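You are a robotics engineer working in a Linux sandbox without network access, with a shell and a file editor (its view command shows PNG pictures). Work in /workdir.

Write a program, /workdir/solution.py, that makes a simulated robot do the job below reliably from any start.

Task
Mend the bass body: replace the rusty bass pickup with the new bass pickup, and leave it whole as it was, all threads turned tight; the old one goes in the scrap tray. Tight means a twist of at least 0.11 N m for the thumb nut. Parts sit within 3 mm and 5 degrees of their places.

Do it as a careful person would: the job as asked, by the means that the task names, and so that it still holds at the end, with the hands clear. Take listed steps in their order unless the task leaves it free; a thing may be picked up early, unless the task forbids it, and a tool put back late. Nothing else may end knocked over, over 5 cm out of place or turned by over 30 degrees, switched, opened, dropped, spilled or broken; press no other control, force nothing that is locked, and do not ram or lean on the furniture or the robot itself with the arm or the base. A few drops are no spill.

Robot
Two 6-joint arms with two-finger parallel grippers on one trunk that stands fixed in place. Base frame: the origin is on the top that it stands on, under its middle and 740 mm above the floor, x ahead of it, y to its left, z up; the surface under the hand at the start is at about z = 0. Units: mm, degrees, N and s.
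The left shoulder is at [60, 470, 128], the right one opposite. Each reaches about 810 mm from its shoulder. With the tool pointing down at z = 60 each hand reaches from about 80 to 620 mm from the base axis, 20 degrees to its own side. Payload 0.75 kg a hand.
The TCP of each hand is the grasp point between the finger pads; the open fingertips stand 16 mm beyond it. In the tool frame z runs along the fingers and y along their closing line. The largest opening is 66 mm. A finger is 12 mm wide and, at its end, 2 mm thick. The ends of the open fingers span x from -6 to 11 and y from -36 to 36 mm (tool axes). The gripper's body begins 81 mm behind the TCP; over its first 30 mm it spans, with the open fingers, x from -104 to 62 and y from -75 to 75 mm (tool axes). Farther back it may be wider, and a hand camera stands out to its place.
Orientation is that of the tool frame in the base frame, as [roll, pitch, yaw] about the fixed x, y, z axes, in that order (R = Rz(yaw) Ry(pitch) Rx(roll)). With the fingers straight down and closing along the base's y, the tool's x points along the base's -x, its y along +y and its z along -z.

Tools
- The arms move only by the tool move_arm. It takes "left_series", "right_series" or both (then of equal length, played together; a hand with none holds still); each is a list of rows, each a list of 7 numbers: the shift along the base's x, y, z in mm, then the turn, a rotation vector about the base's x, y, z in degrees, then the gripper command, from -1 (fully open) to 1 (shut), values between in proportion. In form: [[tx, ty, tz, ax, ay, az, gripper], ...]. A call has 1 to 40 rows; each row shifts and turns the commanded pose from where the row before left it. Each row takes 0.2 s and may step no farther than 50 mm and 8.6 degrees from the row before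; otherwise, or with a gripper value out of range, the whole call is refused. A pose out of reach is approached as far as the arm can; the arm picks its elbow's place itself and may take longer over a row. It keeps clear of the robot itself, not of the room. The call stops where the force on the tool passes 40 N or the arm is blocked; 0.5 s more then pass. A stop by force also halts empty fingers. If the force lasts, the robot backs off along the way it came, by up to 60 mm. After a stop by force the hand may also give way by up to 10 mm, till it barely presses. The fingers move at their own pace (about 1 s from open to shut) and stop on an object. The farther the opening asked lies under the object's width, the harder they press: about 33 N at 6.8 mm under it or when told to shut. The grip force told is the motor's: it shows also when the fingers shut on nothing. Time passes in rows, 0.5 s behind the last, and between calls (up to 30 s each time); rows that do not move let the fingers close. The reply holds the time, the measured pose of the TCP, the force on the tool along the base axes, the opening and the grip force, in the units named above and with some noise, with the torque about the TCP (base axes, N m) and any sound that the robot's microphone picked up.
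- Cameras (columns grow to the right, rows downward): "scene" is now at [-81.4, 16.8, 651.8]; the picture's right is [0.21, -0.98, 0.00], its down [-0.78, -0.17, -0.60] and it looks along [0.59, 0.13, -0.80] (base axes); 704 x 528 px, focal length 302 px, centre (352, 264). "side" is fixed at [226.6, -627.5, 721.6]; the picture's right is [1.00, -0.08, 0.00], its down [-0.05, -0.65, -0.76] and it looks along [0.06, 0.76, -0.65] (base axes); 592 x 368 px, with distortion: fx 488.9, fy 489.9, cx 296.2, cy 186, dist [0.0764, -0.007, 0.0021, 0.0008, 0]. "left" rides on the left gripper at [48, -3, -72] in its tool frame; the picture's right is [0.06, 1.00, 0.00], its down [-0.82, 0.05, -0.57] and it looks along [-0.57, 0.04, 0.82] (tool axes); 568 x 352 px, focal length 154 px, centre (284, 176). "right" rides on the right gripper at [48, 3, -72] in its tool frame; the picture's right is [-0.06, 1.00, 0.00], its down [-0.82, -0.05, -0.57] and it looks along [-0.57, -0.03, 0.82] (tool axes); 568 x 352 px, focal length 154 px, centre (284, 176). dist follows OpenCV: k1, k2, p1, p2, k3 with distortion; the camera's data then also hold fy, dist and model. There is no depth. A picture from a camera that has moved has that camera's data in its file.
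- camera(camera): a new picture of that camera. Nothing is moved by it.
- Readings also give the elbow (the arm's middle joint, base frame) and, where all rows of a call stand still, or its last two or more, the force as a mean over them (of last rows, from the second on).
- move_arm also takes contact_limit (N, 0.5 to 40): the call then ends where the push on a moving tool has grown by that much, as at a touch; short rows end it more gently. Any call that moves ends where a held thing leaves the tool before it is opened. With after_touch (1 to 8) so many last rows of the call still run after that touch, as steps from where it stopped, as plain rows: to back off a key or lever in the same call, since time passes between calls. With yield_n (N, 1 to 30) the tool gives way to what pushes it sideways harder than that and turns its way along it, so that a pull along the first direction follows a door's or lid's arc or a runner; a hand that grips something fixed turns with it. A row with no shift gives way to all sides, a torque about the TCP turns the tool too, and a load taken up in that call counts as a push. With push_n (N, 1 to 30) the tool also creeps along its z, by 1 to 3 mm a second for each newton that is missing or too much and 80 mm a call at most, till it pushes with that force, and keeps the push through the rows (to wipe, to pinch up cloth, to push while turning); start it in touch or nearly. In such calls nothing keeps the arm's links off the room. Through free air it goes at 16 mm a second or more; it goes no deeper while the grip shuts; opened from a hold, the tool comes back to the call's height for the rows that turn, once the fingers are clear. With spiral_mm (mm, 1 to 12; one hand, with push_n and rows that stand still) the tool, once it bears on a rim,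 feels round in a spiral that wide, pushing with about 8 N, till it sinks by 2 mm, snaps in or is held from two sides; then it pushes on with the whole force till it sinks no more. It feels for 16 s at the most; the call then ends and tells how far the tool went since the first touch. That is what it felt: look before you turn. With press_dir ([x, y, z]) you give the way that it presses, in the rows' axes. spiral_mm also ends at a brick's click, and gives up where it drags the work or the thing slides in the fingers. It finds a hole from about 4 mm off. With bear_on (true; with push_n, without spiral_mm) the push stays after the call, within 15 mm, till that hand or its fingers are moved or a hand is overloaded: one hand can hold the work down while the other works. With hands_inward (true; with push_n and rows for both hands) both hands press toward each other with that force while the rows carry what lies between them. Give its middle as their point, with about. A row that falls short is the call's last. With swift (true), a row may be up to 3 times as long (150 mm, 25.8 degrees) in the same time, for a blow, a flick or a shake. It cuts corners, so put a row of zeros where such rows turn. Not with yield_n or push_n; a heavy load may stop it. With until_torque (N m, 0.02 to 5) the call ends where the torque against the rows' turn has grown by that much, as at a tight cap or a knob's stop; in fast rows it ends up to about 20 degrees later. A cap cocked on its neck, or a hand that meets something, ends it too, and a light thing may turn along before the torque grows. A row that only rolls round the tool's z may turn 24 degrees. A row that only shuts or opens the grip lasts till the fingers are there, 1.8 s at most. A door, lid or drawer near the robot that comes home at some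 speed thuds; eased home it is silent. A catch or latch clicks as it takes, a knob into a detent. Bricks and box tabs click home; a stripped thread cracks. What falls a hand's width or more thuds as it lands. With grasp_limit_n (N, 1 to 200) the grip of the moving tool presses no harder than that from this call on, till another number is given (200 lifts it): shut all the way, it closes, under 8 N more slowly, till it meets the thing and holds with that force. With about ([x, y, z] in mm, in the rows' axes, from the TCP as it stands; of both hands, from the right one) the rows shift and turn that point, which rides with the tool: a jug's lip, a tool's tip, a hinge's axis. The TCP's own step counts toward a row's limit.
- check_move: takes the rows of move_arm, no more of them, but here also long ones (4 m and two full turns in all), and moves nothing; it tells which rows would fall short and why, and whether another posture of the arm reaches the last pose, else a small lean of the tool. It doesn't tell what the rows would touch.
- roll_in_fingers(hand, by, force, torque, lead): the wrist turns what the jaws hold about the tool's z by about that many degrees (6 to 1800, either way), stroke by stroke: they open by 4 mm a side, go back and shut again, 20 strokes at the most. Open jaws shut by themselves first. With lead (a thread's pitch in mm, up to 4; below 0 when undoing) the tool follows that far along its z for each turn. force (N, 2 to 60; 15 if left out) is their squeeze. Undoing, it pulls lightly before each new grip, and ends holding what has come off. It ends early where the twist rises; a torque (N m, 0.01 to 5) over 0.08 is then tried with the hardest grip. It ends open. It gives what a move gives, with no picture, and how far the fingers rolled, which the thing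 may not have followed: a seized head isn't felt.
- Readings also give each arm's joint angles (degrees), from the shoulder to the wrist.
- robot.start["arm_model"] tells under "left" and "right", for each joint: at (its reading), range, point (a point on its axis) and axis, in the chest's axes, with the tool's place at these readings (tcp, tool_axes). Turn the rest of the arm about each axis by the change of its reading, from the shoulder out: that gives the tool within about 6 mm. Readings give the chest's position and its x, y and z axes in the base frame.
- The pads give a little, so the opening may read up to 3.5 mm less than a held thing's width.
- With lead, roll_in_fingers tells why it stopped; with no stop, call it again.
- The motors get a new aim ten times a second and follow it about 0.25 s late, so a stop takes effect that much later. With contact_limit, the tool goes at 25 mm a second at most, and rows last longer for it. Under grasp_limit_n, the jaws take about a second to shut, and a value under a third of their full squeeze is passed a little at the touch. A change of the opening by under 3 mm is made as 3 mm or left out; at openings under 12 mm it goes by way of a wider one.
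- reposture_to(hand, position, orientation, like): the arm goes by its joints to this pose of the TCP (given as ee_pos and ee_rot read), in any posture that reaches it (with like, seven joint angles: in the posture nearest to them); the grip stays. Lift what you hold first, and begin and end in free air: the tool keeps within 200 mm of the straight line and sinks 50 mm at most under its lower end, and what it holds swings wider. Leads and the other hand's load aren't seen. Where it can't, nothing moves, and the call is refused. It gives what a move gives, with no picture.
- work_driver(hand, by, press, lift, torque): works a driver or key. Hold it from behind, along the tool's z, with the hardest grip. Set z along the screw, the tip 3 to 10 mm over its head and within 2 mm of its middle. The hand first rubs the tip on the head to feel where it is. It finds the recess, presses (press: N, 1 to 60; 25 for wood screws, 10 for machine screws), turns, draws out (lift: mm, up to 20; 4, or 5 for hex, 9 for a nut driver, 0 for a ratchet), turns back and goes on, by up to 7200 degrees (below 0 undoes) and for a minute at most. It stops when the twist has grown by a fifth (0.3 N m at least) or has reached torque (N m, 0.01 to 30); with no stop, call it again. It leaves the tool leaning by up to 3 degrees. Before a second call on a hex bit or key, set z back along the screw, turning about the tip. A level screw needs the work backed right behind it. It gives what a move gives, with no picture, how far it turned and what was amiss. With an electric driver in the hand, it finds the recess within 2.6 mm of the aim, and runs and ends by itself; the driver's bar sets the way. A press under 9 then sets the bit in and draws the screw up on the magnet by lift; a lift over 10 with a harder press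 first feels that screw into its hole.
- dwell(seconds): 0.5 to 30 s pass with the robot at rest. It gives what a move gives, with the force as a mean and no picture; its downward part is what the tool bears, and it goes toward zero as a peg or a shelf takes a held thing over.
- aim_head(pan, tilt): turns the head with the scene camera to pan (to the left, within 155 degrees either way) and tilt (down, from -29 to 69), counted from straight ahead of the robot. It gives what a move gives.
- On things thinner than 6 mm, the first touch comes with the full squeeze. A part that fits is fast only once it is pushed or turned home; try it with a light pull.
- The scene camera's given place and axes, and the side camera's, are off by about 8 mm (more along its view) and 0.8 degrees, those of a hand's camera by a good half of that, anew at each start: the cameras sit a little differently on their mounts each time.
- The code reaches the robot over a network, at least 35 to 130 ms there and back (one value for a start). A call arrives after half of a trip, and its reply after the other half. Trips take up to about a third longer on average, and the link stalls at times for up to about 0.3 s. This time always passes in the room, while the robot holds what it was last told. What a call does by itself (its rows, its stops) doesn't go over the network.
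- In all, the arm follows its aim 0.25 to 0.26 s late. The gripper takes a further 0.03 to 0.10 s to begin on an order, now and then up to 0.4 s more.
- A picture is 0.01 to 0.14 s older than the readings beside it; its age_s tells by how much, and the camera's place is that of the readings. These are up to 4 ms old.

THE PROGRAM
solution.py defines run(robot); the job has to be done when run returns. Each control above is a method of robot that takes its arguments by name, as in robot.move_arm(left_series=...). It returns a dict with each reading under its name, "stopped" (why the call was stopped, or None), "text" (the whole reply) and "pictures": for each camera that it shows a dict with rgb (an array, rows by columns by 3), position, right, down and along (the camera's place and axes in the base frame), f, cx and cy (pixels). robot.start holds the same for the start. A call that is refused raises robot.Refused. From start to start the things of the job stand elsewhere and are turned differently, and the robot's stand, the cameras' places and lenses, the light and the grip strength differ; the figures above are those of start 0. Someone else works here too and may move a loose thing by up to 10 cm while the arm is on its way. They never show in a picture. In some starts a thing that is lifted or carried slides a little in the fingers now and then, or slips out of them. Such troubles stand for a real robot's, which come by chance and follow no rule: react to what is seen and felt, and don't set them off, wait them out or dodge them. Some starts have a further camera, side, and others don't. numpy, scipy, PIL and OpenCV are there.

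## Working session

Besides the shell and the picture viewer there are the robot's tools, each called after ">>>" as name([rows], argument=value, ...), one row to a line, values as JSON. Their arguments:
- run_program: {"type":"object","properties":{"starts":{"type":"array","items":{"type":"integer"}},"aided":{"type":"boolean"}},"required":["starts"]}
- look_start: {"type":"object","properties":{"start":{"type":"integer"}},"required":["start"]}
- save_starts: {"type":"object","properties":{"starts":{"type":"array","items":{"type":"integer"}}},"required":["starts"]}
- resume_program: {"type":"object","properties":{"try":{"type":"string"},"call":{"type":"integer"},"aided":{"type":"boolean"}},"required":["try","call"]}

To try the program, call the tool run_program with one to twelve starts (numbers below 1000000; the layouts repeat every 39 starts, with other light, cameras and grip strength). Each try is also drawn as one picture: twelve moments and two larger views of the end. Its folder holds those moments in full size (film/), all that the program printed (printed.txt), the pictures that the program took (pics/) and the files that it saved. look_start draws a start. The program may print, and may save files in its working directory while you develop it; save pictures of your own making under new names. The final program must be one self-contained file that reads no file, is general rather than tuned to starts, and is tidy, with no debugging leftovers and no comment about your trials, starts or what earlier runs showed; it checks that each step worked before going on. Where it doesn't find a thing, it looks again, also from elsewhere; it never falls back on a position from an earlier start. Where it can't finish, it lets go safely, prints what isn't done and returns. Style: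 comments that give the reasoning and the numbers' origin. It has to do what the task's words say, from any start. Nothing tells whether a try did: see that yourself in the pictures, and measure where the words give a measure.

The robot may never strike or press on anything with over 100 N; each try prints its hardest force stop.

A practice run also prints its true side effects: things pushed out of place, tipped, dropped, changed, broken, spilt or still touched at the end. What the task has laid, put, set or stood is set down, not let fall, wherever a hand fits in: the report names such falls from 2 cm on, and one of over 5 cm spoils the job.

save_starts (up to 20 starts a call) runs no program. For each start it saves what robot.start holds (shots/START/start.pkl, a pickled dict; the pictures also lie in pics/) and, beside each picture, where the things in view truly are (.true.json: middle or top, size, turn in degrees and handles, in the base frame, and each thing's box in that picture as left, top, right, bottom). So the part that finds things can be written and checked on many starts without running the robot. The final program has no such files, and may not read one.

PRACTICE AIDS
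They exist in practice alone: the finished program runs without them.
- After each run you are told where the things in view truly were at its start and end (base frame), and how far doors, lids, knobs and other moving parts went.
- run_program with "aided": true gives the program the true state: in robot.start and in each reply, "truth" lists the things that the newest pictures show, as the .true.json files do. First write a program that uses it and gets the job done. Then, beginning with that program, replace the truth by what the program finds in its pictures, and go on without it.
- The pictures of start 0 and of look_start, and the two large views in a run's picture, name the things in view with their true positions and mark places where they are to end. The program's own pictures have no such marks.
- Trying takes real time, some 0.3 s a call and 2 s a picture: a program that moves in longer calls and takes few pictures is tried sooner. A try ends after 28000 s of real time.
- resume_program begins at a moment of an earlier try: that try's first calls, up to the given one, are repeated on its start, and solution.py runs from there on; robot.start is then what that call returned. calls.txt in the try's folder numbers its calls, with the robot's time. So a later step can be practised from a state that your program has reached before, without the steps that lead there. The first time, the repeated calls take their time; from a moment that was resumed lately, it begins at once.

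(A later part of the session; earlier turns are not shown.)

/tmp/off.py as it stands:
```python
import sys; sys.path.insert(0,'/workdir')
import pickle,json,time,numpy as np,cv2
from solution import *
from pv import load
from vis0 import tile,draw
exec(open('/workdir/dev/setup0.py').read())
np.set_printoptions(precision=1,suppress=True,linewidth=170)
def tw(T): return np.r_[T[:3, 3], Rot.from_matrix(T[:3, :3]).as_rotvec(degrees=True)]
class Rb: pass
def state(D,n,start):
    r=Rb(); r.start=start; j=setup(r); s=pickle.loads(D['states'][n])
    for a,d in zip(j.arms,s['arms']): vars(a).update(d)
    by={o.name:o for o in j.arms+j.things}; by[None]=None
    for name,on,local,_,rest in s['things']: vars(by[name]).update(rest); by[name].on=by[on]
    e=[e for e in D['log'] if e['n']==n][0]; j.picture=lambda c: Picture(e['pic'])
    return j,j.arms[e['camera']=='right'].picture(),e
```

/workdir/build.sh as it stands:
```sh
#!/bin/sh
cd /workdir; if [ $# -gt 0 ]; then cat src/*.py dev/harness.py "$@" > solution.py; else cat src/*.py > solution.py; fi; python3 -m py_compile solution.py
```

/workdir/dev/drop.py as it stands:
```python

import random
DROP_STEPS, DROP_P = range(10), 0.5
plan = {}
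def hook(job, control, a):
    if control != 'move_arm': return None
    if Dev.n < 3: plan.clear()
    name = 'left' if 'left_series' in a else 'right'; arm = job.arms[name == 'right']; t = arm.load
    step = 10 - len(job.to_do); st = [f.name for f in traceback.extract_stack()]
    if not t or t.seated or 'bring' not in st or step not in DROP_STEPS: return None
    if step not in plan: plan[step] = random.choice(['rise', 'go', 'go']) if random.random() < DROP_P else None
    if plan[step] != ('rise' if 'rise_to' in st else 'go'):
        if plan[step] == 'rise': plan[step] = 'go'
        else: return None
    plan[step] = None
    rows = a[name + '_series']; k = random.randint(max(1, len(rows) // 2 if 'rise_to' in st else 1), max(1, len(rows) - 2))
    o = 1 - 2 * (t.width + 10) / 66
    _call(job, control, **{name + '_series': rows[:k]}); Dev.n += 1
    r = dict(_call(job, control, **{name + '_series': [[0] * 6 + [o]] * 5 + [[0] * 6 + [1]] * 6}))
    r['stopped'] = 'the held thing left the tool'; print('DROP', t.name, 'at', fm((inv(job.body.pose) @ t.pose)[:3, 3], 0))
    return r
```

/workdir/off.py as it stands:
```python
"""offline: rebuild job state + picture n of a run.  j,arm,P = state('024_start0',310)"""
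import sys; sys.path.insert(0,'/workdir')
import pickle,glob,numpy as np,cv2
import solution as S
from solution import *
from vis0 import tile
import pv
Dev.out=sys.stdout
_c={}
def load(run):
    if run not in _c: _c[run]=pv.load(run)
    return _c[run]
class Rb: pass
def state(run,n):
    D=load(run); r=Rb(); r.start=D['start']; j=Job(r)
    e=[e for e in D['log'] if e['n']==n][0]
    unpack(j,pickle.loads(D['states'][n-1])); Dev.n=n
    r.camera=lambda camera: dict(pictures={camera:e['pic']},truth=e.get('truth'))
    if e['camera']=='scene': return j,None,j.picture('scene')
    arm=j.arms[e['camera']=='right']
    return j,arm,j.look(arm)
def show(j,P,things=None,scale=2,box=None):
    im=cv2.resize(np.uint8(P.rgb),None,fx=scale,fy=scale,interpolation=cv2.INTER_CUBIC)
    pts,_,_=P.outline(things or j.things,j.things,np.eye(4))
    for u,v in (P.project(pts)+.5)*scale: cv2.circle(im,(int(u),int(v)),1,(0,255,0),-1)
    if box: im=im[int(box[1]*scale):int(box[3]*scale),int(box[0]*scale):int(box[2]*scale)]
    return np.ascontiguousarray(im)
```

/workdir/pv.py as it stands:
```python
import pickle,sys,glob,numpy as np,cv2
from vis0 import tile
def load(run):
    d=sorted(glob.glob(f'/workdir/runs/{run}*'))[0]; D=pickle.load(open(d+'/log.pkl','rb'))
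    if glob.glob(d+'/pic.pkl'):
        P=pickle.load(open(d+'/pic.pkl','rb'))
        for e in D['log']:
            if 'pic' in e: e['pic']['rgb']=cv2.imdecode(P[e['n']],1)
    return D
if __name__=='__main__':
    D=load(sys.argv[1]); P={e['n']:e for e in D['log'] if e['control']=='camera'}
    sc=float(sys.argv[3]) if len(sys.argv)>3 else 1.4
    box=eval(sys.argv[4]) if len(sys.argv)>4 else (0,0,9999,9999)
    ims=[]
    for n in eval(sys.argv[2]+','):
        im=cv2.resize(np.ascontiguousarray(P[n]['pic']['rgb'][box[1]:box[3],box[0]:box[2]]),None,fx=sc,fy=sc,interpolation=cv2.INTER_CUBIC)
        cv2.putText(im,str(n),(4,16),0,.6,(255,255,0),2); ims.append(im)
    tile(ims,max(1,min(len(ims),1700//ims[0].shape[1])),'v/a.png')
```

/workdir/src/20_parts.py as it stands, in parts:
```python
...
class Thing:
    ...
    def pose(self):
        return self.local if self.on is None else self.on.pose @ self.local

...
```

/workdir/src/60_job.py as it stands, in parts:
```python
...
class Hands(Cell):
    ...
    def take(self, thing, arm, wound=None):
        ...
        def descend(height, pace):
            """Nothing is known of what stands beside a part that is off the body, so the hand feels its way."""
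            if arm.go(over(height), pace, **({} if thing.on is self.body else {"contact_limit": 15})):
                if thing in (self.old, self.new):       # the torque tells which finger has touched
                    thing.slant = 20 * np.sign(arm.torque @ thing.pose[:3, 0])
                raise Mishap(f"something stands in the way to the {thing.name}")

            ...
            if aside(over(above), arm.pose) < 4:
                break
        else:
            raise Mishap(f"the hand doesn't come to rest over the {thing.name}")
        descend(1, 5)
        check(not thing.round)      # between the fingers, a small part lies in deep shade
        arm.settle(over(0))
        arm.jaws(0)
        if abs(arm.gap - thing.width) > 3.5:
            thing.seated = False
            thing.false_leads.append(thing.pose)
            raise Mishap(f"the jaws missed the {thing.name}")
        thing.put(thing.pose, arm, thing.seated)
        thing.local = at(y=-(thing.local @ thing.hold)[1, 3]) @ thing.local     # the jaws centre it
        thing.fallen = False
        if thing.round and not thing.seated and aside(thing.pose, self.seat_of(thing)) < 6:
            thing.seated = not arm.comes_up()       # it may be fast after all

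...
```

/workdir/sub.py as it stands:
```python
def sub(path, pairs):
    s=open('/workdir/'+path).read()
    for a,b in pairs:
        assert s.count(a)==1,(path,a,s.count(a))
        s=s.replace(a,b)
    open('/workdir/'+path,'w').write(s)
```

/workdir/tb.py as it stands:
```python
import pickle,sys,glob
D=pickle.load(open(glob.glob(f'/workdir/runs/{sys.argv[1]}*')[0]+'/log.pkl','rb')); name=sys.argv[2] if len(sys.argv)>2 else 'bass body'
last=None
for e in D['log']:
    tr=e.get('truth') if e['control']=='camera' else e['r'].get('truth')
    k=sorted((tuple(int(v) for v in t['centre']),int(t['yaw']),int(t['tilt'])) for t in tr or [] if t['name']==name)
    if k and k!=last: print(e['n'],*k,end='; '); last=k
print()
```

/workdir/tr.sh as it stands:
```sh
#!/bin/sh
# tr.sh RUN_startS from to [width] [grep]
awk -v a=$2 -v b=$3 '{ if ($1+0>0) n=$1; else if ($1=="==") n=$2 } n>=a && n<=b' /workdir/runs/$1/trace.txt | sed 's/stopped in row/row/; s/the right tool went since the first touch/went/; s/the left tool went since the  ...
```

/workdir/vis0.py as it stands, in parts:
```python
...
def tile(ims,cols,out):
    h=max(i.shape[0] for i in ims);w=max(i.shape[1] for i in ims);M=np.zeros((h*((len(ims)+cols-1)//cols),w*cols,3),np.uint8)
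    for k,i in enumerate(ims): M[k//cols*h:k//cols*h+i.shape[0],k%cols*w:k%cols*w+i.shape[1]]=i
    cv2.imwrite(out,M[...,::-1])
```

```bash
cd /workdir; ./tr.sh 035_start30 377 418 140; ./tr.sh 035_start30 459 600 120 "jaws|take.go|descend|rusty|lower|touch|==" ; python3 tb.py 035_start30 "bass pickup"
```

```text
== 377 (5, new_in
378 L travel.go [-72.9 556.1 92.5|-0.5 0.7 -0.4] F[-3 -0 -1] g48.9 
379   look [] UNSURE
379   cand new pickup [258 531 0 142]
379   refit new pickup [0.8 -0.7 -0.4 0.6 0.2 1.9] 96/122 
379   refit new pickup [6.1 4.6 -0.4 0.6 0.3 4.7] 97/123 
379   refit new pickup [0.4 -0.1 -3.5 0.9 -0.6 -0.9] 97/123 
379   refit new pickup [0.5 0.0 -4.8 1.0 -0.1 -0.2] 97/123 
380 L travel.go [-80.6 560.8 89.4|0.2 -0.8 -35.3] F[3 -0 1] g48.9 
381   look [] UNSURE
381   refit new pickup [-0.2 -0.4 0.4 0.2 0.1 -0.1] 107/132 
382 L descend.go [-81.1 556.2 61.7|0.1 -0.5 -36.2] F[0 -0 -3] g48.9 row 5: the force on the tool changed by as much as was asked; the comman
!! something stands in the way to the new pickup; trying again
383 L back_off.jaws [-83.3 552.6 62.2|0.7 0.2 -35.3] F[-4 -6 1] M0.11 g57.5 
384 L rise_to.go [-82.3 555.8 88.8|0.0 -0.3 -34.9] F[-0 -0 -3] g59.1 
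385 L travel.go [-67.8 560.5 92.4|-0.3 0.8 0.3] F[-3 -1 -0] g48.9 
386   look [] UNSURE
386   cand new pickup [259 529 0 142]
386   refit new pickup [-1.3 0.8 -0.3 0.2 0.5 1.9] 97/119 
386   refit new pickup [0.0 0.1 -0.2 -0.5 0.2 0.1] 97/119 
386   refit new pickup [-0.3 -1.7 -6.0 -3.7 1.7 0.5] 112/134 
386   refit new pickup [0.1 -0.1 -6.0 -1.4 -1.1 0.0] 97/119 
387 L travel.go [-92.0 536.4 84.0|-11.7 -15.3 -36.2] F[2 -0 1] g48.9 
388   look [] UNSURE
388   refit new pickup [-0.1 1.3 0.1 0.9 -0.7 0.1] 92/117 
389 L descend.go [-88.0 549.6 37.6|-10.8 -15.9 -36.1] F[0 0 2] g48.9 
390   look [] UNSURE
390   refit new pickup [-0.2 -0.5 0.7 -0.7 -0.5 -0.1] 91/107 
391 L descend.go [-86.2 552.7 41.4|-12.7 -16.0 -35.7] F[3 -1 0] g48.9 
392   look [] UNSURE
392   refit new pickup [0.0 -0.1 0.2 -0.1 0.2 -0.1] 89/107 
393 L descend.go [-86.5 558.6 13.7|-11.4 -15.3 -36.1] F[1 0 2] g48.9 
394   look [] UNSURE
394   refit new pickup [-0.2 -0.3 0.4 -0.4 0.0 -0.1] 81/99 
395 L take.settle [-84.3 559.0 13.9|-12.0 -15.3 -36.2] F[3 -1 -1] g48.9 
396 L take.settle [-83.5 560.5 15.2|-12.6 -15.5 -35.9] F[2 -0 0] g48.9 
397 L take.settle [-83.2 560.5 14.8|-13.1 -15.3 -35.9] F[3 -1 0] g48.9 
398 L take.settle [-83.4 560.4 14.7|-13.0 -15.2 -35.9] F[3 -0 -2] g48.9 
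399 L take.settle [-85.0 561.3 11.9|-11.5 -15.7 -35.3] F[-2 0 -1] g48.9 
400 L take.settle [-81.1 561.4 14.6|-11.8 -15.9 -35.1] F[-2 0 -1] g48.9 
401 L take.settle [-82.8 561.7 13.7|-11.6 -16.1 -35.5] F[3 -0 0] g48.9 
402 L take.jaws [-82.9 561.8 14.9|-11.7 -16.2 -35.6] F[0 -1 6] g37.0 
!! the jaws missed the new pickup; trying again
403 L back_off.jaws [-82.8 562.0 14.9|-11.8 -16.2 -35.6] F[1 -0 -0] g47.0 
404 L rise_to.go [-81.7 567.6 86.7|-12.0 -17.8 -34.3] F[0 1 -2] g47.0 
405 L travel.go [-72.7 570.1 89.0|1.1 -1.3 1.8] F[-3 -1 -1] g50.0 
406   look [] UNSURE
406   cand new pickup [259 530 0 142]
406   refit new pickup [-0.9 -0.4 -0.2 0.7 0.4 1.9] 113/131 
406   refit new pickup [0.4 -1.1 -1.3 0.7 0.9 0.1] 113/131 
406   refit new pickup [0.2 -1.3 -5.2 -2.5 1.3 -0.3] 113/131 
406   refit new pickup [0.8 -1.0 -3.9 -3.5 -3.2 -0.8] 113/131 
407 L travel.go [-91.5 538.7 83.4|-11.7 -16.7 -35.4] F[2 0 0] g50.0 
408   look [] UNSURE
408   refit new pickup [-0.4 1.2 -0.3 0.4 -0.5 0.1] 92/117 
409 L descend.go [-89.6 552.3 37.4|-10.8 -16.6 -35.6] F[-0 0 2] g50.0 
410   look [] UNSURE
410   refit new pickup [-0.1 -0.7 1.3 -0.6 -0.4 0.0] 89/107 
411 L descend.go [-84.2 557.5 14.3|-11.4 -15.5 -35.9] F[0 0 2] g50.0 
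412   look [] UNSURE
412   refit new pickup [-0.1 -0.1 0.2 -0.3 0.0 -0.1] 84/101 
413 L take.settle [-84.1 559.3 14.2|-12.1 -15.5 -35.8] F[2 -1 1] g50.0 
414 L take.settle [-83.6 560.5 14.5|-12.4 -15.8 -35.6] F[3 -0 0] g50.0 
415 L take.jaws [-83.3 560.6 15.6|-12.6 -15.7 -35.8] F[2 2 3] g36.7 
!! the jaws missed the new pickup; trying again
416 L back_off.jaws [-83.3 560.6 15.6|-12.7 -15.7 -35.8] F[0 1 0] g46.7 
417 L rise_to.go [-81.8 566.1 88.0|-12.8 -17.2 -34.7] F[-0 -0 -2] g46.7 
418 L travel.go [-71.3 567.7 89.9|0.4 -1.2 1.4] F[-1 -0 -1] g49.7 
459 L back_off.jaws [-82.4 559.5 15.0|-11.6 -16.0 -35.1] F[-2 1 -0] g46.7 
465 L descend.go [-90.5 548.8 37.5|-11.1 -16.7 -36.1] F[1 0 2] g49.7 
467 L descend.go [-85.4 556.0 15.5|-11.4 -15.7 -36.0] F[0 -1 2] g49.7 
476 L take.jaws [-81.2 559.0 15.8|-11.9 -16.0 -35.4] F[-2 1 1] g36.5 
481 L lower.go *[-55.6 -1.6 53.8|-4.5 1.4 92.6] F[6 -6 7] g33.2 
482 L touch_down.dip *[-57.4 -1.1 53.1|-3.5 1.1 92.4] F[-3 7 19] g33.5 
483 L let_go.jaws [-64.3 1.1 51.6|17.1 0.4 92.4] F[-1 2 8] g48.9 
492 L descend.go [-60.4 4.5 73.3|1.6 -0.2 -87.4] F[4 -8 1] g49.4 
494 L descend.go [-61.1 1.1 63.2|0.9 0.7 -87.6] F[2 -4 1] g49.4 
498 L take.jaws [-60.6 2.8 55.4|0.4 0.4 -87.3] F[-1 4 0] g33.2 
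512 L let_go.jaws [-1.8 42.7 42.6|-1.0 2.1 -0.1] F[-0 0 1] g49.4 
== 515 (5, scrap
517   cand rusty pickup [404 250 4 68]
520 L descend.go [59.4 283.4 40.6|2.1 -1.9 -112.8] F[-1 0 1] g49.4 
522 L descend.go [63.0 282.0 44.0|0.9 -0.9 -112.6] F[4 -2 -2] g49.4 
524 L descend.go [62.1 282.4 25.3|0.7 -0.6 -112.7] F[-0 -0 1] g49.4 
528 L take.jaws [64.2 280.9 26.4|0.3 -0.3 -112.5] F[1 -1 1] g34.3 
532 L lower.go *[69.8 301.4 13.6|-3.1 2.0 40.9] F[1 -0 0] g34.3 
533 L touch_down.dip *[68.3 302.4 7.2|-2.3 1.6 40.7] F[1 1 4] g34.0 
534 L touch_down.dip *[67.6 302.7 5.0|-2.0 1.4 40.8] F[-0 1 3] g33.8 
535 L touch_down.dip *[67.3 302.8 3.8|-1.8 1.3 40.8] F[0 1 4] g33.5 
536 L touch_down.dip *[65.7 303.6 0.9|-1.2 1.0 41.2] F[-2 2 5] g33.5 
537 L touch_down.dip *[65.7 303.6 0.9|-1.2 1.0 41.1] F[-2 1 11] g33.5 
538 L let_go.jaws [64.6 304.4 12.9|-0.8 1.1 40.9] F[-1 0 0] g49.4 
542   cand rusty pickup [406 274 4 45]
378 ((254, 533, 14), -125, 0) ((334, -70, 42), -90, 0); 402 ((254, 532, 14), -125, 2) ((334, -70, 42), -90, 0); 403 ((254, 532, 14), -125, 0) ((334, -70, 42), -90, 0); 415 ((253, 531, 14), -125, 2) ((334, -70, 42), -90, 0); 416 ((253, 531, 14), -125, 0) ((334, -70, 42), -90, 0); 429 ((253, 531, 14), -125, 2) ((334, -70, 42), -90, 0); 430 ((253, 531, 14), -125, 0) ((334, -70, 42), -90, 0); 443 ((253, 530, 14), -125, 1) ((334, -70, 42), -90, 0); 444 ((253, 530, 14), -125, 0) ((334, -70, 42), -90, 0); 458 ((254, 530, 14), -125, 2) ((334, -70, 42), -90, 0); 459 ((254, 530, 14), -125, 0) ((334, -70, 42), -90, 0); 476 ((255, 530, 14), -125, 2) ((334, -70, 42), -90, 0); 477 ((257, 537, 100), -123, 8) ((334, -70, 42), -90, 0); 478 ((282, 58, 86), -16, 7) ((334, -70, 42), -90, 0); 479 ((288, -36, 85), 4, 13) ((334, -70, 42), -90, 0); 480 ((287, -36, 84), 4, 13) ((334, -70, 42), -90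, 0); 481 ((274, -29, 57), 2, 13) ((334, -70, 42), -90, 0); 482 ((272, -29, 57), 3, 13) ((334, -70, 42), -90, 0); 483 ((274, -28, 54), 3, 0) ((334, -70, 42), -90, 0); 499 ((273, -27, 93), 4, 1) ((334, -70, 42), -90, 0); 500 ((274, -27, 95), 4, 1) ((334, -70, 42), -90, 0); 501 ((274, -27, 96), 3, 1) ((334, -70, 42), -90, 0); 502 ((334, -70, 42), -90, 0) ((335, 10, 101), 90, 2); 504 ((333, 10, 67), 91, 2) ((334, -70, 42), -90, 0); 506 ((333, 10, 61), 90, 1) ((334, -70, 42), -90, 0); 507 ((334, -70, 42), -90, 0) ((334, 9, 59), 91, 2); 508 ((333, 12, 53), 90, 1) ((334, -70, 42), -90, 0); 509 ((333, 11, 47), 90, 2) ((334, -70, 42), -90, 0); 510 ((333, 11, 44), 90, 2) ((334, -70, 42), -90, 0); 511 ((333, 11, 42), 90, 2) ((334, -70, 42), -90, 0); 512 ((333, 11, 42), 90, 0) ((334, -70, 42), -90, 0); 
```

```bash
cd /workdir && python3 - <<'E'
from sub import sub
sub('src/60_job.py',[
("""                if thing in (self.old, self.new):       # the torque tells which finger has touched
                    thing.slant = 20 * np.sign(arm.torque @ thing.pose[:3, 0])
""","""                # Leaning by 20 degrees stands a finger's back upright. The torque hints which has touched.
                if thing in (self.old, self.new):
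                    thing.slant = -thing.slant or np.copysign(20, arm.torque @ thing.pose[:3, 0])
"""),
("""        if abs(arm.gap - thing.width) > 3.5:
""","""        if abs(arm.gap - thing.width / np.cos(np.radians(thing.slant))) > 3.5:
"""),
])
E
sed -i 's/^DROP_STEPS, DROP_P = .*/DROP_STEPS, DROP_P = (3, 4, 5, 6), 0.7/' dev/drop.py; ./build.sh dev/drop.py
```

```text
(no output)
```

>>> run_program(starts=[32,33,34,35,36,37,38], aided=true)

```text
start 32: the program ran to its end; ended at 1260 s after 670 calls; force stops 0; side effects: none; picture: runs/036_start32/film.png
truly, at the start (base frame, mm): bass pickguard middle [326.0, -40.0, 49.0], turned -90.0 degrees; bass pickup middle [335.0, -70.0, 42.0], turned -90.0 degrees; bass pickup middle [395.0, 246.0, 14.0], turned 178.0 degrees; thumb nut middle [403.0, 51.0, 48.0], turned -90.0 degrees; thumb nut middle [263.0, -107.0, 48.0], turned -90.0 degrees; volume knob middle [253.0, 43.0, 53.0], turned -90.0 degrees; rusty bass pickup middle [335.0, 10.0, 42.0], turned -90.0 degrees; scrap tray top [287.0, 271.0, 4.0], turned -9.0 degrees; bass body middle [336.0, -23.0, 27.0], turned -90.0 degrees; scrap tray middle [287.0, 271.0, 12.0], turned -9.0 degrees; bushing nut middle [275.0, -275.0, 20.0], turned -90.0 degrees; bushing nut middle [225.0, -275.0, 20.0], turned -90.0 degrees; string retainer middle [321.0, -275.0, 14.0], turned 180.0 degrees; parts board middle [295.0, -305.0, 10.0], turned -90.0 degrees; string nut middle [365.0, -305.0, 18.0], turned 0.0 degrees; bushing nut middle [275.0, -330.0, 20.0], turned -90.0 degrees
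truly, at the end (base frame, mm): bass pickguard middle [318.0, -49.0, 49.0], turned -89.0 degrees; bass pickup middle [328.0, -79.0, 42.0], turned -89.0 degrees; bass pickup middle [327.0, 1.0, 42.0], turned -89.0 degrees; thumb nut middle [394.0, 44.0, 48.0], turned -59.0 degrees; thumb nut middle [258.0, -117.0, 48.0], turned -44.0 degrees; volume knob middle [245.0, 33.0, 53.0], turned -90.0 degrees; rusty bass pickup middle [284.0, 285.0, 18.0], turned 172.0 degrees; scrap tray top [288.0, 277.0, 4.0], turned -9.0 degrees; bushing nut middle [275.0, -275.0, 20.0], turned -90.0 degrees; bushing nut middle [225.0, -275.0, 20.0], turned -90.0 degrees; bushing nut middle [275.0, -330.0, 20.0], turned -90.0 degrees; bushing nut middle [225.0, -330.0, 20.0], turned -90.0 degrees; string retainer middle [321.0, -275.0, 14.0], turned 180.0 degrees; truss rod cover middle [321.0, -329.0, 17.0], turned -90.0 degrees; parts board middle [295.0, -305.0, 10.0], turned -90.0 degrees; scrap tray middle [288.0, 277.0, 12.0], turned -9.0 degrees
[262] DROP pickguard at 1 3 88
[263] the pickguard slipped out of the fingers; trying again
[299] DROP rusty pickup at -34 234 89
[300] the rusty pickup slipped out of the fingers; trying again
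[364] DROP pickguard at -235 -118 93
[365] the pickguard slipped out of the fingers; trying again
[508] thumb nut tightened with 0.27 N m
[626] thumb nut tightened with 0.27 N m
[666] The bass has its new pickup and is whole again.

start 33: the program ran to its end; ended at 836 s after 442 calls; force stops 1, the hardest at 40 N; side effects: bass pickup old was dropped, not set down; picture: runs/036_start33/film.png
truly, at the start (base frame, mm): bass pickguard middle [326.0, -40.0, 49.0], turned -90.0 degrees; bass pickup middle [335.0, -70.0, 42.0], turned -90.0 degrees; bass pickup middle [348.0, 282.0, 14.0], turned -39.0 degrees; thumb nut middle [403.0, 51.0, 48.0], turned -90.0 degrees; thumb nut middle [263.0, -107.0, 48.0], turned -90.0 degrees; volume knob middle [253.0, 43.0, 53.0], turned -90.0 degrees; rusty bass pickup middle [335.0, 10.0, 42.0], turned -90.0 degrees; scrap tray top [169.0, 255.0, 4.0], turned -66.0 degrees; bass body middle [336.0, -22.0, 27.0], turned -90.0 degrees; string retainer middle [321.0, -275.0, 14.0], turned -180.0 degrees; bushing nut middle [275.0, -275.0, 20.0], turned -90.0 degrees; bass body leaflet middle [610.0, -114.0, 139.0], turned -95.0 degrees; bushing nut middle [225.0, -275.0, 20.0], turned -90.0 degrees; string nut middle [365.0, -305.0, 18.0], turned 0.0 degrees; parts board middle [295.0, -305.0, 10.0], turned -90.0 degrees; truss rod cover middle [321.0, -328.0, 17.0], turned -90.0 degrees
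truly, at the end (base frame, mm): bass pickguard middle [86.0, -168.0, 9.0], turned -89.0 degrees; bass pickup middle [319.0, -81.0, 42.0], turned -87.0 degrees; bass pickup middle [348.0, 282.0, 14.0], turned -39.0 degrees; thumb nut middle [375.0, 105.0, 46.0], turned -158.0 degrees; thumb nut middle [414.0, -173.0, 46.0], turned 115.0 degrees; volume knob middle [251.0, 90.0, 50.0], turned -87.0 degrees; rusty bass pickup middle [178.0, 145.0, 14.0], turned -152.0 degrees; scrap tray top [169.0, 255.0, 4.0], turned -66.0 degrees; bushing nut middle [225.0, -275.0, 20.0], turned -90.0 degrees; bushing nut middle [275.0, -275.0, 20.0], turned -90.0 degrees; bushing nut middle [225.0, -330.0, 20.0], turned -90.0 degrees; bushing nut middle [275.0, -330.0, 20.0], turned -90.0 degrees; string retainer middle [321.0, -275.0, 14.0], turned -180.0 degrees; parts board middle [295.0, -305.0, 10.0], turned -90.0 degrees; truss rod cover middle [321.0, -328.0, 17.0], turned -90.0 degrees; scrap tray middle [169.0, 255.0, 12.0], turned -66.0 degrees
[274] DROP rusty pickup at -67 138 89
[275] the rusty pickup slipped out of the fingers; trying again
[309] the left arm stopped in row 4 (left hand): the force on the tool passed its limit at 40 N (the readings are from after the stop); the commanded pose is now the measured one; trying again
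[335] the jaws missed the rusty pickup; trying again
[361] the jaws missed the rusty pickup; trying again
[389] the jaws missed the rusty pickup; trying again
[404] the left arm doesn't reach [ 332. -234.  156.]; trying again
[415] the left arm doesn't reach [ 332. -234.  156.]; trying again
[429] the left arm doesn't reach [ 332. -234.  156.]; trying again
[430] Stopped: it went amiss eight times. Not done: put the rusty pickup in the scrap tray; put the new pickup in; put the pickguard back; screw a thumb nut tight; screw a thumb nut tight; press the volume knob on

start 34: the program ran to its end; ended at 1217 s after 657 calls; force stops 0; side effects: none; picture: runs/036_start34/film.png
truly, at the start (base frame, mm): bass pickguard middle [326.0, -40.0, 49.0], turned -90.0 degrees; bass pickup middle [335.0, -70.0, 42.0], turned -90.0 degrees; bass pickup middle [175.0, 254.0, 14.0], turned 162.0 degrees; thumb nut middle [403.0, 51.0, 48.0], turned -90.0 degrees; thumb nut middle [263.0, -107.0, 48.0], turned -90.0 degrees; volume knob middle [253.0, 43.0, 53.0], turned -90.0 degrees; rusty bass pickup middle [335.0, 10.0, 42.0], turned -90.0 degrees; scrap tray top [363.0, 267.0, 4.0], turned 128.0 degrees; scrap tray middle [363.0, 267.0, 12.0], turned 128.0 degrees; bass body middle [336.0, -23.0, 27.0], turned -90.0 degrees; bushing nut middle [275.0, -275.0, 20.0], turned -90.0 degrees; bushing nut middle [225.0, -275.0, 20.0], turned -90.0 degrees; string retainer middle [321.0, -275.0, 14.0], turned 180.0 degrees; parts board middle [295.0, -305.0, 10.0], turned -90.0 degrees; string nut middle [365.0, -305.0, 18.0], turned 0.0 degrees; bushing nut middle [275.0, -330.0, 20.0], turned -90.0 degrees
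truly, at the end (base frame, mm): bass pickguard middle [322.0, -42.0, 49.0], turned -89.0 degrees; bass pickup middle [332.0, -73.0, 42.0], turned -88.0 degrees; bass pickup middle [330.0, 7.0, 42.0], turned -88.0 degrees; thumb nut middle [397.0, 50.0, 48.0], turned -58.0 degrees; thumb nut middle [262.0, -111.0, 48.0], turned -37.0 degrees; volume knob middle [248.0, 38.0, 53.0], turned -89.0 degrees; rusty bass pickup middle [358.0, 270.0, 18.0], turned -52.0 degrees; scrap tray top [363.0, 267.0, 4.0], turned 128.0 degrees; bushing nut middle [275.0, -275.0, 20.0], turned -90.0 degrees; bushing nut middle [225.0, -275.0, 20.0], turned -90.0 degrees; bushing nut middle [275.0, -330.0, 20.0], turned -90.0 degrees; bushing nut middle [225.0, -330.0, 20.0], turned -90.0 degrees; string retainer middle [321.0, -275.0, 14.0], turned 180.0 degrees; truss rod cover middle [321.0, -329.0, 17.0], turned -90.0 degrees; parts board middle [295.0, -305.0, 10.0], turned -90.0 degrees; string nut middle [365.0, -305.0, 18.0], turned 0.0 degrees
[251] DROP pickguard at -21 -10 87
[252] the pickguard slipped out of the fingers; trying again
[291] DROP rusty pickup at 0 39 59
[292] the rusty pickup slipped out of the fingers; trying again
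[336] DROP new pickup at -155 283 53
[337] the new pickup slipped out of the fingers; trying again
[369] DROP pickguard at -158 -48 87
[370] the pickguard slipped out of the fingers; trying again
[502] thumb nut tightened with 0.26 N m
[608] thumb nut tightened with 0.26 N m
[653] The bass has its new pickup and is whole again.

start 35: the program ran to its end; ended at 1205 s after 631 calls; force stops 0; side effects: none; picture: runs/036_start35/film.png
truly, at the start (base frame, mm): bass pickguard middle [326.0, -40.0, 49.0], turned -90.0 degrees; bass pickup middle [335.0, -70.0, 42.0], turned -90.0 degrees; bass pickup middle [236.0, 361.0, 14.0], turned -37.0 degrees; thumb nut middle [403.0, 51.0, 48.0], turned -90.0 degrees; thumb nut middle [263.0, -107.0, 48.0], turned -90.0 degrees; volume knob middle [253.0, 43.0, 53.0], turned -90.0 degrees; rusty bass pickup middle [335.0, 10.0, 42.0], turned -90.0 degrees; scrap tray top [422.0, 281.0, 4.0], turned -133.0 degrees; bass body middle [336.0, -23.0, 27.0], turned -90.0 degrees; scrap tray middle [422.0, 281.0, 12.0], turned -133.0 degrees; bass body leaflet middle [602.0, -80.0, 139.0], turned -97.0 degrees; string retainer middle [321.0, -275.0, 14.0], turned 180.0 degrees; bushing nut middle [275.0, -275.0, 20.0], turned -90.0 degrees; bushing nut middle [225.0, -275.0, 20.0], turned -90.0 degrees; string nut middle [365.0, -305.0, 18.0], turned 0.0 degrees; parts board middle [295.0, -305.0, 10.0], turned -90.0 degrees
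truly, at the end (base frame, mm): bass pickguard middle [322.0, -40.0, 49.0], turned -88.0 degrees; bass pickup middle [332.0, -70.0, 42.0], turned -88.0 degrees; bass pickup middle [329.0, 10.0, 42.0], turned -89.0 degrees; thumb nut middle [397.0, 53.0, 48.0], turned -9.0 degrees; thumb nut middle [261.0, -109.0, 48.0], turned -37.0 degrees; volume knob middle [247.0, 41.0, 53.0], turned -88.0 degrees; rusty bass pickup middle [417.0, 285.0, 18.0], turned -133.0 degrees; scrap tray top [422.0, 281.0, 4.0], turned -133.0 degrees; bushing nut middle [275.0, -275.0, 20.0], turned -90.0 degrees; bushing nut middle [225.0, -275.0, 20.0], turned -90.0 degrees; bushing nut middle [275.0, -330.0, 20.0], turned -90.0 degrees; bushing nut middle [225.0, -330.0, 20.0], turned -90.0 degrees; string retainer middle [321.0, -275.0, 14.0], turned 180.0 degrees; parts board middle [295.0, -305.0, 10.0], turned -90.0 degrees; truss rod cover middle [321.0, -329.0, 17.0], turned -90.0 degrees; string nut middle [365.0, -305.0, 18.0], turned 0.0 degrees
[275] the rusty pickup slipped out of the fingers; trying again
[318] DROP new pickup at -15 95 91
[319] the new pickup slipped out of the fingers; trying again
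[346] DROP pickguard at -142 -30 88
[347] the pickguard slipped out of the fingers; trying again
[480] thumb nut tightened with 0.24 N m
[587] thumb nut tightened with 0.27 N m
[627] The bass has its new pickup and is whole again.

start 36: the program ran to its end; ended at 1222 s after 640 calls; force stops 0; side effects: none; picture: runs/036_start36/film.png
truly, at the start (base frame, mm): bass pickguard middle [326.0, -40.0, 49.0], turned -90.0 degrees; bass pickup middle [335.0, -70.0, 42.0], turned -90.0 degrees; bass pickup middle [213.0, 263.0, 14.0], turned 167.0 degrees; thumb nut middle [403.0, 51.0, 48.0], turned -90.0 degrees; thumb nut middle [263.0, -107.0, 48.0], turned -90.0 degrees; volume knob middle [253.0, 43.0, 53.0], turned -90.0 degrees; rusty bass pickup middle [335.0, 10.0, 42.0], turned -90.0 degrees; scrap tray top [366.0, 273.0, 4.0], turned 120.0 degrees; bass body middle [336.0, -22.0, 27.0], turned -90.0 degrees; scrap tray middle [366.0, 273.0, 12.0], turned 120.0 degrees; bushing nut middle [275.0, -275.0, 20.0], turned -90.0 degrees; bushing nut middle [225.0, -275.0, 20.0], turned -90.0 degrees; string retainer middle [321.0, -275.0, 14.0], turned -180.0 degrees; parts board middle [295.0, -305.0, 10.0], turned -90.0 degrees; string nut middle [365.0, -305.0, 18.0], turned 0.0 degrees; bushing nut middle [275.0, -330.0, 20.0], turned -90.0 degrees
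truly, at the end (base frame, mm): bass pickguard middle [322.0, -38.0, 49.0], turned -88.0 degrees; bass pickup middle [334.0, -68.0, 42.0], turned -88.0 degrees; bass pickup middle [331.0, 12.0, 42.0], turned -88.0 degrees; thumb nut middle [397.0, 55.0, 48.0], turned -29.0 degrees; thumb nut middle [262.0, -107.0, 48.0], turned -33.0 degrees; volume knob middle [248.0, 43.0, 53.0], turned -89.0 degrees; rusty bass pickup middle [362.0, 275.0, 18.0], turned -60.0 degrees; scrap tray top [366.0, 273.0, 4.0], turned 120.0 degrees; bushing nut middle [225.0, -275.0, 20.0], turned -90.0 degrees; bushing nut middle [275.0, -275.0, 20.0], turned -90.0 degrees; bushing nut middle [225.0, -330.0, 20.0], turned -90.0 degrees; bushing nut middle [275.0, -330.0, 20.0], turned -90.0 degrees; string retainer middle [321.0, -275.0, 14.0], turned -180.0 degrees; parts board middle [295.0, -305.0, 10.0], turned -90.0 degrees; truss rod cover middle [321.0, -328.0, 17.0], turned -90.0 degrees; string nut middle [365.0, -305.0, 18.0], turned 0.0 degrees
[270] DROP pickguard at -244 -135 88
[271] the pickguard slipped out of the fingers; trying again
[300] DROP rusty pickup at -0 40 69
[301] the rusty pickup slipped out of the fingers; trying again
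[484] thumb nut tightened with 0.29 N m
[598] thumb nut tightened with 0.27 N m
[636] The bass has its new pickup and is whole again.

start 37: the program ran to its end; ended at 1251 s after 645 calls; force stops 0; side effects: none; picture: runs/036_start37/film.png
truly, at the start (base frame, mm): bass pickguard middle [326.0, -40.0, 49.0], turned -90.0 degrees; bass pickup middle [335.0, -70.0, 42.0], turned -90.0 degrees; bass pickup middle [365.0, 391.0, 14.0], turned -11.0 degrees; thumb nut middle [403.0, 51.0, 48.0], turned -90.0 degrees; thumb nut middle [263.0, -107.0, 48.0], turned -90.0 degrees; volume knob middle [253.0, 43.0, 53.0], turned -90.0 degrees; rusty bass pickup middle [335.0, 10.0, 42.0], turned -90.0 degrees; scrap tray top [362.0, 245.0, 4.0], turned -93.0 degrees; bass body middle [336.0, -23.0, 27.0], turned -90.0 degrees; bass body leaflet middle [594.0, -9.0, 139.0], turned -95.0 degrees; string retainer middle [321.0, -275.0, 14.0], turned 180.0 degrees; bushing nut middle [275.0, -275.0, 20.0], turned -90.0 degrees; string nut middle [365.0, -305.0, 18.0], turned 0.0 degrees; bushing nut middle [225.0, -275.0, 20.0], turned -90.0 degrees; scrap tray middle [362.0, 245.0, 12.0], turned -93.0 degrees; parts board middle [295.0, -305.0, 10.0], turned -90.0 degrees
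truly, at the end (base frame, mm): bass pickguard middle [319.0, -48.0, 49.0], turned -89.0 degrees; bass pickup middle [329.0, -78.0, 42.0], turned -89.0 degrees; bass pickup middle [327.0, 2.0, 42.0], turned -89.0 degrees; thumb nut middle [395.0, 45.0, 48.0], turned -57.0 degrees; thumb nut middle [258.0, -116.0, 48.0], turned -36.0 degrees; volume knob middle [245.0, 33.0, 53.0], turned -89.0 degrees; rusty bass pickup middle [361.0, 247.0, 18.0], turned -93.0 degrees; scrap tray top [362.0, 245.0, 4.0], turned -93.0 degrees; bushing nut middle [275.0, -275.0, 20.0], turned -90.0 degrees; bushing nut middle [225.0, -275.0, 20.0], turned -90.0 degrees; bushing nut middle [275.0, -330.0, 20.0], turned -90.0 degrees; bushing nut middle [225.0, -330.0, 20.0], turned -90.0 degrees; string retainer middle [321.0, -275.0, 14.0], turned 180.0 degrees; parts board middle [295.0, -305.0, 10.0], turned -90.0 degrees; truss rod cover middle [321.0, -329.0, 17.0], turned -90.0 degrees; string nut middle [365.0, -305.0, 18.0], turned 0.0 degrees
[261] DROP pickguard at 0 3 87
[262] the pickguard slipped out of the fingers; trying again
[328] the new pickup slipped out of the fingers; trying again
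[340] DROP new pickup at 0 75 90
[341] the new pickup slipped out of the fingers; trying again
[371] DROP pickguard at -153 -47 90
[372] the pickguard slipped out of the fingers; trying again
[507] thumb nut tightened with 0.27 N m
[614] thumb nut tightened with 0.28 N m
[640] The bass has its new pickup and is whole again.

start 38: the program ran to its end; ended at 1249 s after 615 calls; force stops 5, the hardest at 48 N; side effects: bass pickup is still touched; bass pickup old was dropped, not set down; picture: runs/036_start38/film.png
truly, at the start (base frame, mm): bass pickguard middle [326.0, -40.0, 49.0], turned -90.0 degrees; bass pickup middle [335.0, -70.0, 42.0], turned -90.0 degrees; bass pickup middle [87.0, 291.0, 14.0], turned 33.0 degrees; thumb nut middle [403.0, 51.0, 48.0], turned -90.0 degrees; thumb nut middle [263.0, -107.0, 48.0], turned -90.0 degrees; volume knob middle [253.0, 43.0, 53.0], turned -90.0 degrees; rusty bass pickup middle [335.0, 10.0, 42.0], turned -90.0 degrees; scrap tray top [393.0, 408.0, 4.0], turned 57.0 degrees; bass body middle [336.0, -23.0, 27.0], turned -90.0 degrees; scrap tray middle [393.0, 408.0, 12.0], turned 57.0 degrees; shipping label middle [280.0, 620.0, 75.0], turned -90.0 degrees; label feeder middle [306.0, 620.0, 38.0], turned -90.0 degrees; bass body leaflet middle [589.0, -79.0, 139.0], turned -88.0 degrees; bushing nut middle [275.0, -275.0, 20.0], turned -90.0 degrees; string retainer middle [321.0, -275.0, 14.0], turned 180.0 degrees; bushing nut middle [225.0, -275.0, 20.0], turned -90.0 degrees
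truly, at the end (base frame, mm): bass pickguard middle [100.0, -201.0, 9.0], turned -88.0 degrees; bass pickup middle [343.0, -90.0, 42.0], turned -91.0 degrees; bass pickup middle [162.0, 0.0, 113.0], turned 6.0 degrees; thumb nut middle [416.0, 84.0, 46.0], turned -156.0 degrees; thumb nut middle [431.0, -188.0, 46.0], turned 113.0 degrees; volume knob middle [287.0, 87.0, 50.0], turned -91.0 degrees; rusty bass pickup middle [404.0, 308.0, 17.0], turned 64.0 degrees; scrap tray top [394.0, 414.0, 4.0], turned 60.0 degrees; bushing nut middle [288.0, -278.0, 20.0], turned -89.0 degrees; bushing nut middle [238.0, -279.0, 20.0], turned -89.0 degrees; bushing nut middle [289.0, -333.0, 20.0], turned -89.0 degrees; bushing nut middle [239.0, -334.0, 20.0], turned -89.0 degrees; string retainer middle [333.0, -277.0, 14.0], turned -179.0 degrees; truss rod cover middle [334.0, -331.0, 17.0], turned -89.0 degrees; parts board middle [308.0, -308.0, 10.0], turned -89.0 degrees; string nut middle [378.0, -306.0, 18.0], turned 1.0 degrees
ingers; trying again
[333] the left arm stopped in row 2 (left hand): the force on the tool passed its limit at 43 N (the readings are from after the stop); the commanded pose is now the measured one; trying again
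[357] the jaws missed the rusty pickup; trying again
[383] the jaws missed the rusty pickup; trying again
[409] the jaws missed the rusty pickup; trying again
[415] the left hand doesn't rise
[432] the bass body wasn't where it was last seen; trying again
[444] the left arm doesn't reach [ 473. -187.  102.]; trying again
[448] the left arm stopped in row 25 (left hand): the force on the tool passed its limit at 43 N (the readings are from after the stop) (hand on the other arm); the commanded pose is now the measured one; trying again
[476] the left arm stopped in row 33 (left hand): the force on the tool passed its limit at 48 N (the readings are from after the stop) (hand on the other arm); the commanded pose is now the measured one; trying again
[483] the left arm stopped in row 33 (left hand): the force on the tool passed its limit at 46 N (the readings are from after the stop) (hand on the other arm); the commanded pose is now the measured one; trying again
[490] the left arm stopped in row 34 (left hand): the force on the tool passed its limit at 43 N (the readings are from after the stop) (hand on the other arm); the commanded pose is now the measured one; trying again
[498] the bass body wasn't where it was last seen; trying again
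[506] the bass body wasn't where it was last seen; trying again
[514] the bass body wasn't where it was last seen; trying again
[522] the bass body wasn't where it was last seen; trying again
[530] the bass body wasn't where it was last seen; trying again
[531] Stopped: it went amiss eight times. Not done: put the new pickup in; put the pickguard back; screw a thumb nut tight; screw a thumb nut tight; press the volume knob on; put the rusty pickup in the scrap tray
[538] the bass body wasn't where it was last seen; trying again
[547] the bass body wasn't where it was last seen; trying again
[556] the bass body wasn't where it was last seen; trying again
[566] the bass body wasn't where it was last seen; trying again
[575] the bass body wasn't where it was last seen; trying again
[584] the bass body wasn't where it was last seen; trying again
[593] the bass body wasn't where it was last seen; trying again
[602] the bass body wasn't where it was last seen; trying again
[604] The left hand couldn't be taken clear.
```

```bash
cd /workdir; ./tr.sh 036_start35 272 276 130; ./tr.sh 036_start37 326 329 130; python3 tb.py 036_start33 "rusty bass pickup";  python3 tb.py 036_start38 "rusty bass pickup"; ./tr.sh 036_start33 274 312 110 "cand|refit|!!|descend"; head -5 runs/036_start38/printed.txt | cut -c1-100
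```

```text
272 L take.jaws [-0.2 40.2 44.0|0.0 0.1 -0.1] F[0 -1 0] g33.1 
273 L rise_to.go *[-0.2 40.0 81.1|0.2 -0.3 0.0] F[1 -1 -4] g33.1 
274 L rise_to.go *[-0.5 40.2 83.7|0.3 -0.4 0.0] F[0 -1 -2] g33.1 
275 L bring.go *[35.8 149.0 90.9|-0.4 0.0 -18.2] F[-1 2 -1] g0.0 row 11: the held thing left the tool!
!! the rusty pickup slipped out of the fingers; trying again
276 L back_off.jaws [36.1 149.0 106.9|-0.4 0.2 -18.3] F[2 -2 0] g32.0 
326 L take.settle [35.9 420.6 17.0|1.1 0.3 -102.1] F[1 0 -0] g49.2 
327 L take.jaws [35.6 420.6 17.1|1.2 0.2 -102.0] F[2 0 -1] g33.4 
328 L rise_to.go *[38.2 420.2 86.5|1.3 0.0 -101.6] F[-1 -1 -0] g0.0 row 21: the held thing left the tool!
!! the new pickup slipped out of the fingers; trying again
329 L back_off.jaws [38.4 419.5 103.0|0.9 0.2 -101.9] F[-1 0 -1] g32.0 
1 ((335, 10, 42), -90, 0); 86 ((334, 11, 42), -90, 0); 178 ((334, 10, 42), -89, 0); 179 ((334, 9, 42), -89, 0); 204 ((334, 8, 42), -89, 0); 216 ((334, 7, 42), -89, 0); 272 ((335, 8, 93), -89, 0); 273 ((334, 8, 96), -89, 0); 275 ((180, 143, 14), -152, 0); 391 ((178, 145, 14), -152, 0); 
1 ((335, 10, 42), -90, 0); 49 ((334, 11, 42), -90, 0); 76 ((334, 11, 42), -89, 0); 90 ((334, 11, 42), -90, 0); 92 ((334, 11, 42), -89, 0); 120 ((333, 11, 42), -89, 0); 163 ((334, 11, 42), -89, 0); 188 ((333, 10, 42), -89, 0); 189 ((333, 9, 42), -89, 0); 213 ((333, 8, 42), -89, 0); 295 ((334, 8, 94), -89, 1); 296 ((334, 8, 98), -89, 0); 298 ((404, 308, 17), 64, 90); 
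!! the rusty pickup slipped out of the fingers; trying again
278   cand scrap tray [174 252 0 112]
278   refit scrap tray [-0.1 1.9 1.6 1.0 -1.4 0.8] 54/68 
278   refit scrap tray [] 35/70 FAILED
278   refit scrap tray [0.8 2.7 -1.6 1.2 -1.4 -0.7] 54/68 
278   cand rusty pickup
280   cand rusty pickup [316 24 40 0] [200 134 0 120]
280   refit rusty pickup [] 12/23 FAILED
280   refit rusty pickup [] 4/11 FAILED
280   refit rusty pickup [] 4/78 FAILED
283   cand rusty pickup [306 18 40 0] [180 152 0 112] [344 18 40 0]
285   cand rusty pickup [329 9 40 0] [327 -143 28 53] [337 -119 40 7]
285   refit rusty pickup [] 34/76 FAILED
285   refit rusty pickup [] 8/49 FAILED
285   refit rusty pickup [] 11/54 FAILED
285   refit rusty pickup [] 6/66 FAILED
285   refit rusty pickup [] 28/38 FAILED
287   cand rusty pickup [187 145 0 120]
287   refit rusty pickup [] 45/83 FAILED
287   refit rusty pickup [] 18/43 FAILED
287   refit rusty pickup [] 41/83 FAILED
287   refit rusty pickup [] 50/83 FAILED
290   cand rusty pickup [306 18 40 0] [180 152 0 112] [344 18 40 0]
292   cand rusty pickup [329 9 40 0] [327 -143 28 53] [337 -119 40 7]
292   refit rusty pickup [] 59/60 FAILED
292   refit rusty pickup [] 8/48 FAILED
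292   refit rusty pickup [] 10/50 FAILED
292   refit rusty pickup [] 7/66 FAILED
292   refit rusty pickup [3.5 0.4 -4.8 1.9 2.8 -0.5] 57/59 
294   refit rusty pickup [1.8 1.2 -1.3 2.7 0.9 0.3] 55/58 
295 L descend.go [6.5 40.6 58.6|-0.4 2.8 0.2] F[-3 5 -1] g49.0 
296   refit rusty pickup [-0.8 0.6 0.4 1.7 0.5 -0.3] 52/58 
297 L descend.go [5.7 40.2 40.3|-0.1 1.0 -0.1] F[-3 4 3] g49.3 
298   refit rusty pickup [-0.4 0.0 -0.4 0.4 0.1 0.1] 49/58 
!! the left arm row 4: the force on the tool passed its limit at 40 N (the readings are from after the stop); 
[297] DROP rusty pickup at 19 171 87
[298] the rusty pickup slipped out of the fingers; trying again
[333] the left arm stopped in row 2 (left hand): the force on the tool passed its limit at 43 N (the
[357] the jaws missed the rusty pickup; trying again
[383] the jaws missed the rusty pickup; trying again
```

```bash
cd /workdir && ./tr.sh 036_start38 298 334 110 "cand|refit|!!|descend" | head -40; cat > /tmp/t7.py <<'E'
import sys; sys.path.insert(0,'/workdir')
from off import *
ims=[]
for run,n in eval(sys.argv[1]):
    D=load(run); c=[e for e in D['log'] if e['control']=='camera' and e['n']>=n][0]
    im=np.ascontiguousarray(c['pic']['rgb'][:352,:568]); cv2.putText(im,f"{run[-2:]} {c['n']}",(4,16),0,.6,(255,255,0),2); ims.append(im)
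tile(ims,3,'v/a.png')
E
python3 /tmp/t7.py "[('036_start33',n) for n in (280,287,292)]+[('036_start38',n) for n in (301,303,310)]"
```

```text
!! the rusty pickup slipped out of the fingers; trying again
301   cand scrap tray [399 419 0 60]
301   refit scrap tray [0.6 -1.5 -0.6 0.9 1.2 -0.7] 51/66 
301   refit scrap tray [] 29/65 FAILED
301   refit scrap tray [5.5 3.4 1.0 0.2 0.2 4.3] 51/66 
301   cand rusty pickup
303   cand rusty pickup [341 34 40 0] [399 88 40 98] [303 32 40 0]
303   refit rusty pickup [] 31/78 FAILED
303   refit rusty pickup [] 4/29 FAILED
303   refit rusty pickup [] 13/58 FAILED
303   refit rusty pickup [] 9/79 FAILED
306   cand rusty pickup [309 18 40 0] [347 18 40 0] [413 310 0 158]
308   cand rusty pickup [331 11 40 0] [327 -143 28 53] [339 -119 40 7]
308   refit rusty pickup [] 35/67 FAILED
308   refit rusty pickup [] 6/48 FAILED
308   refit rusty pickup [] 6/59 FAILED
308   refit rusty pickup [] 0/25 FAILED
308   refit rusty pickup [] 32/36 FAILED
310   cand rusty pickup [339 11 40 0] [335 -143 28 53] [323 -121 40 0] [301 11 40 0]
310   refit rusty pickup [] 43/92 FAILED
310   refit rusty pickup [] 7/26 FAILED
310   refit rusty pickup [] 21/68 FAILED
310   refit rusty pickup [] 1/70 FAILED
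310   refit rusty pickup [] 50/87 FAILED
310   refit rusty pickup [] 39/69 FAILED
313   cand rusty pickup [325 18 40 0] [413 292 0 172] [287 18 40 0]
315   cand rusty pickup [333 11 40 0] [329 -143 28 53] [319 -115 40 165]
315   refit rusty pickup [] 57/58 FAILED
315   refit rusty pickup [] 4/37 FAILED
315   refit rusty pickup [] 11/78 FAILED
315   refit rusty pickup [] 0/30 FAILED
315   refit rusty pickup [2.0 0.6 -4.3 3.0 -1.0 0.4] 56/58 
315   refit rusty pickup [] 39/81 FAILED
316 L descend.go [6.0 44.2 57.0|0.2 3.5 0.1] F[-0 -0 2] g49.0 
317   refit rusty pickup [0.2 0.8 -0.8 2.4 0.7 -0.3] 54/58 
318 L descend.go [6.8 39.8 55.4|0.8 1.5 -0.3] F[-4 6 -0] g49.0 
319   refit rusty pickup [-0.4 0.3 0.5 1.1 -0.4 0.1] 54/58 
320 L descend.go [5.8 40.0 40.7|0.4 0.5 -0.2] F[-1 1 11] g49.1 
321   refit rusty pickup [-0.5 0.0 -0.2 0.3 -0.3 0.1] 46/58 
!! the left arm row 2: the force on the tool passed its limit at 43 N (the readings are from after the stop); 
```

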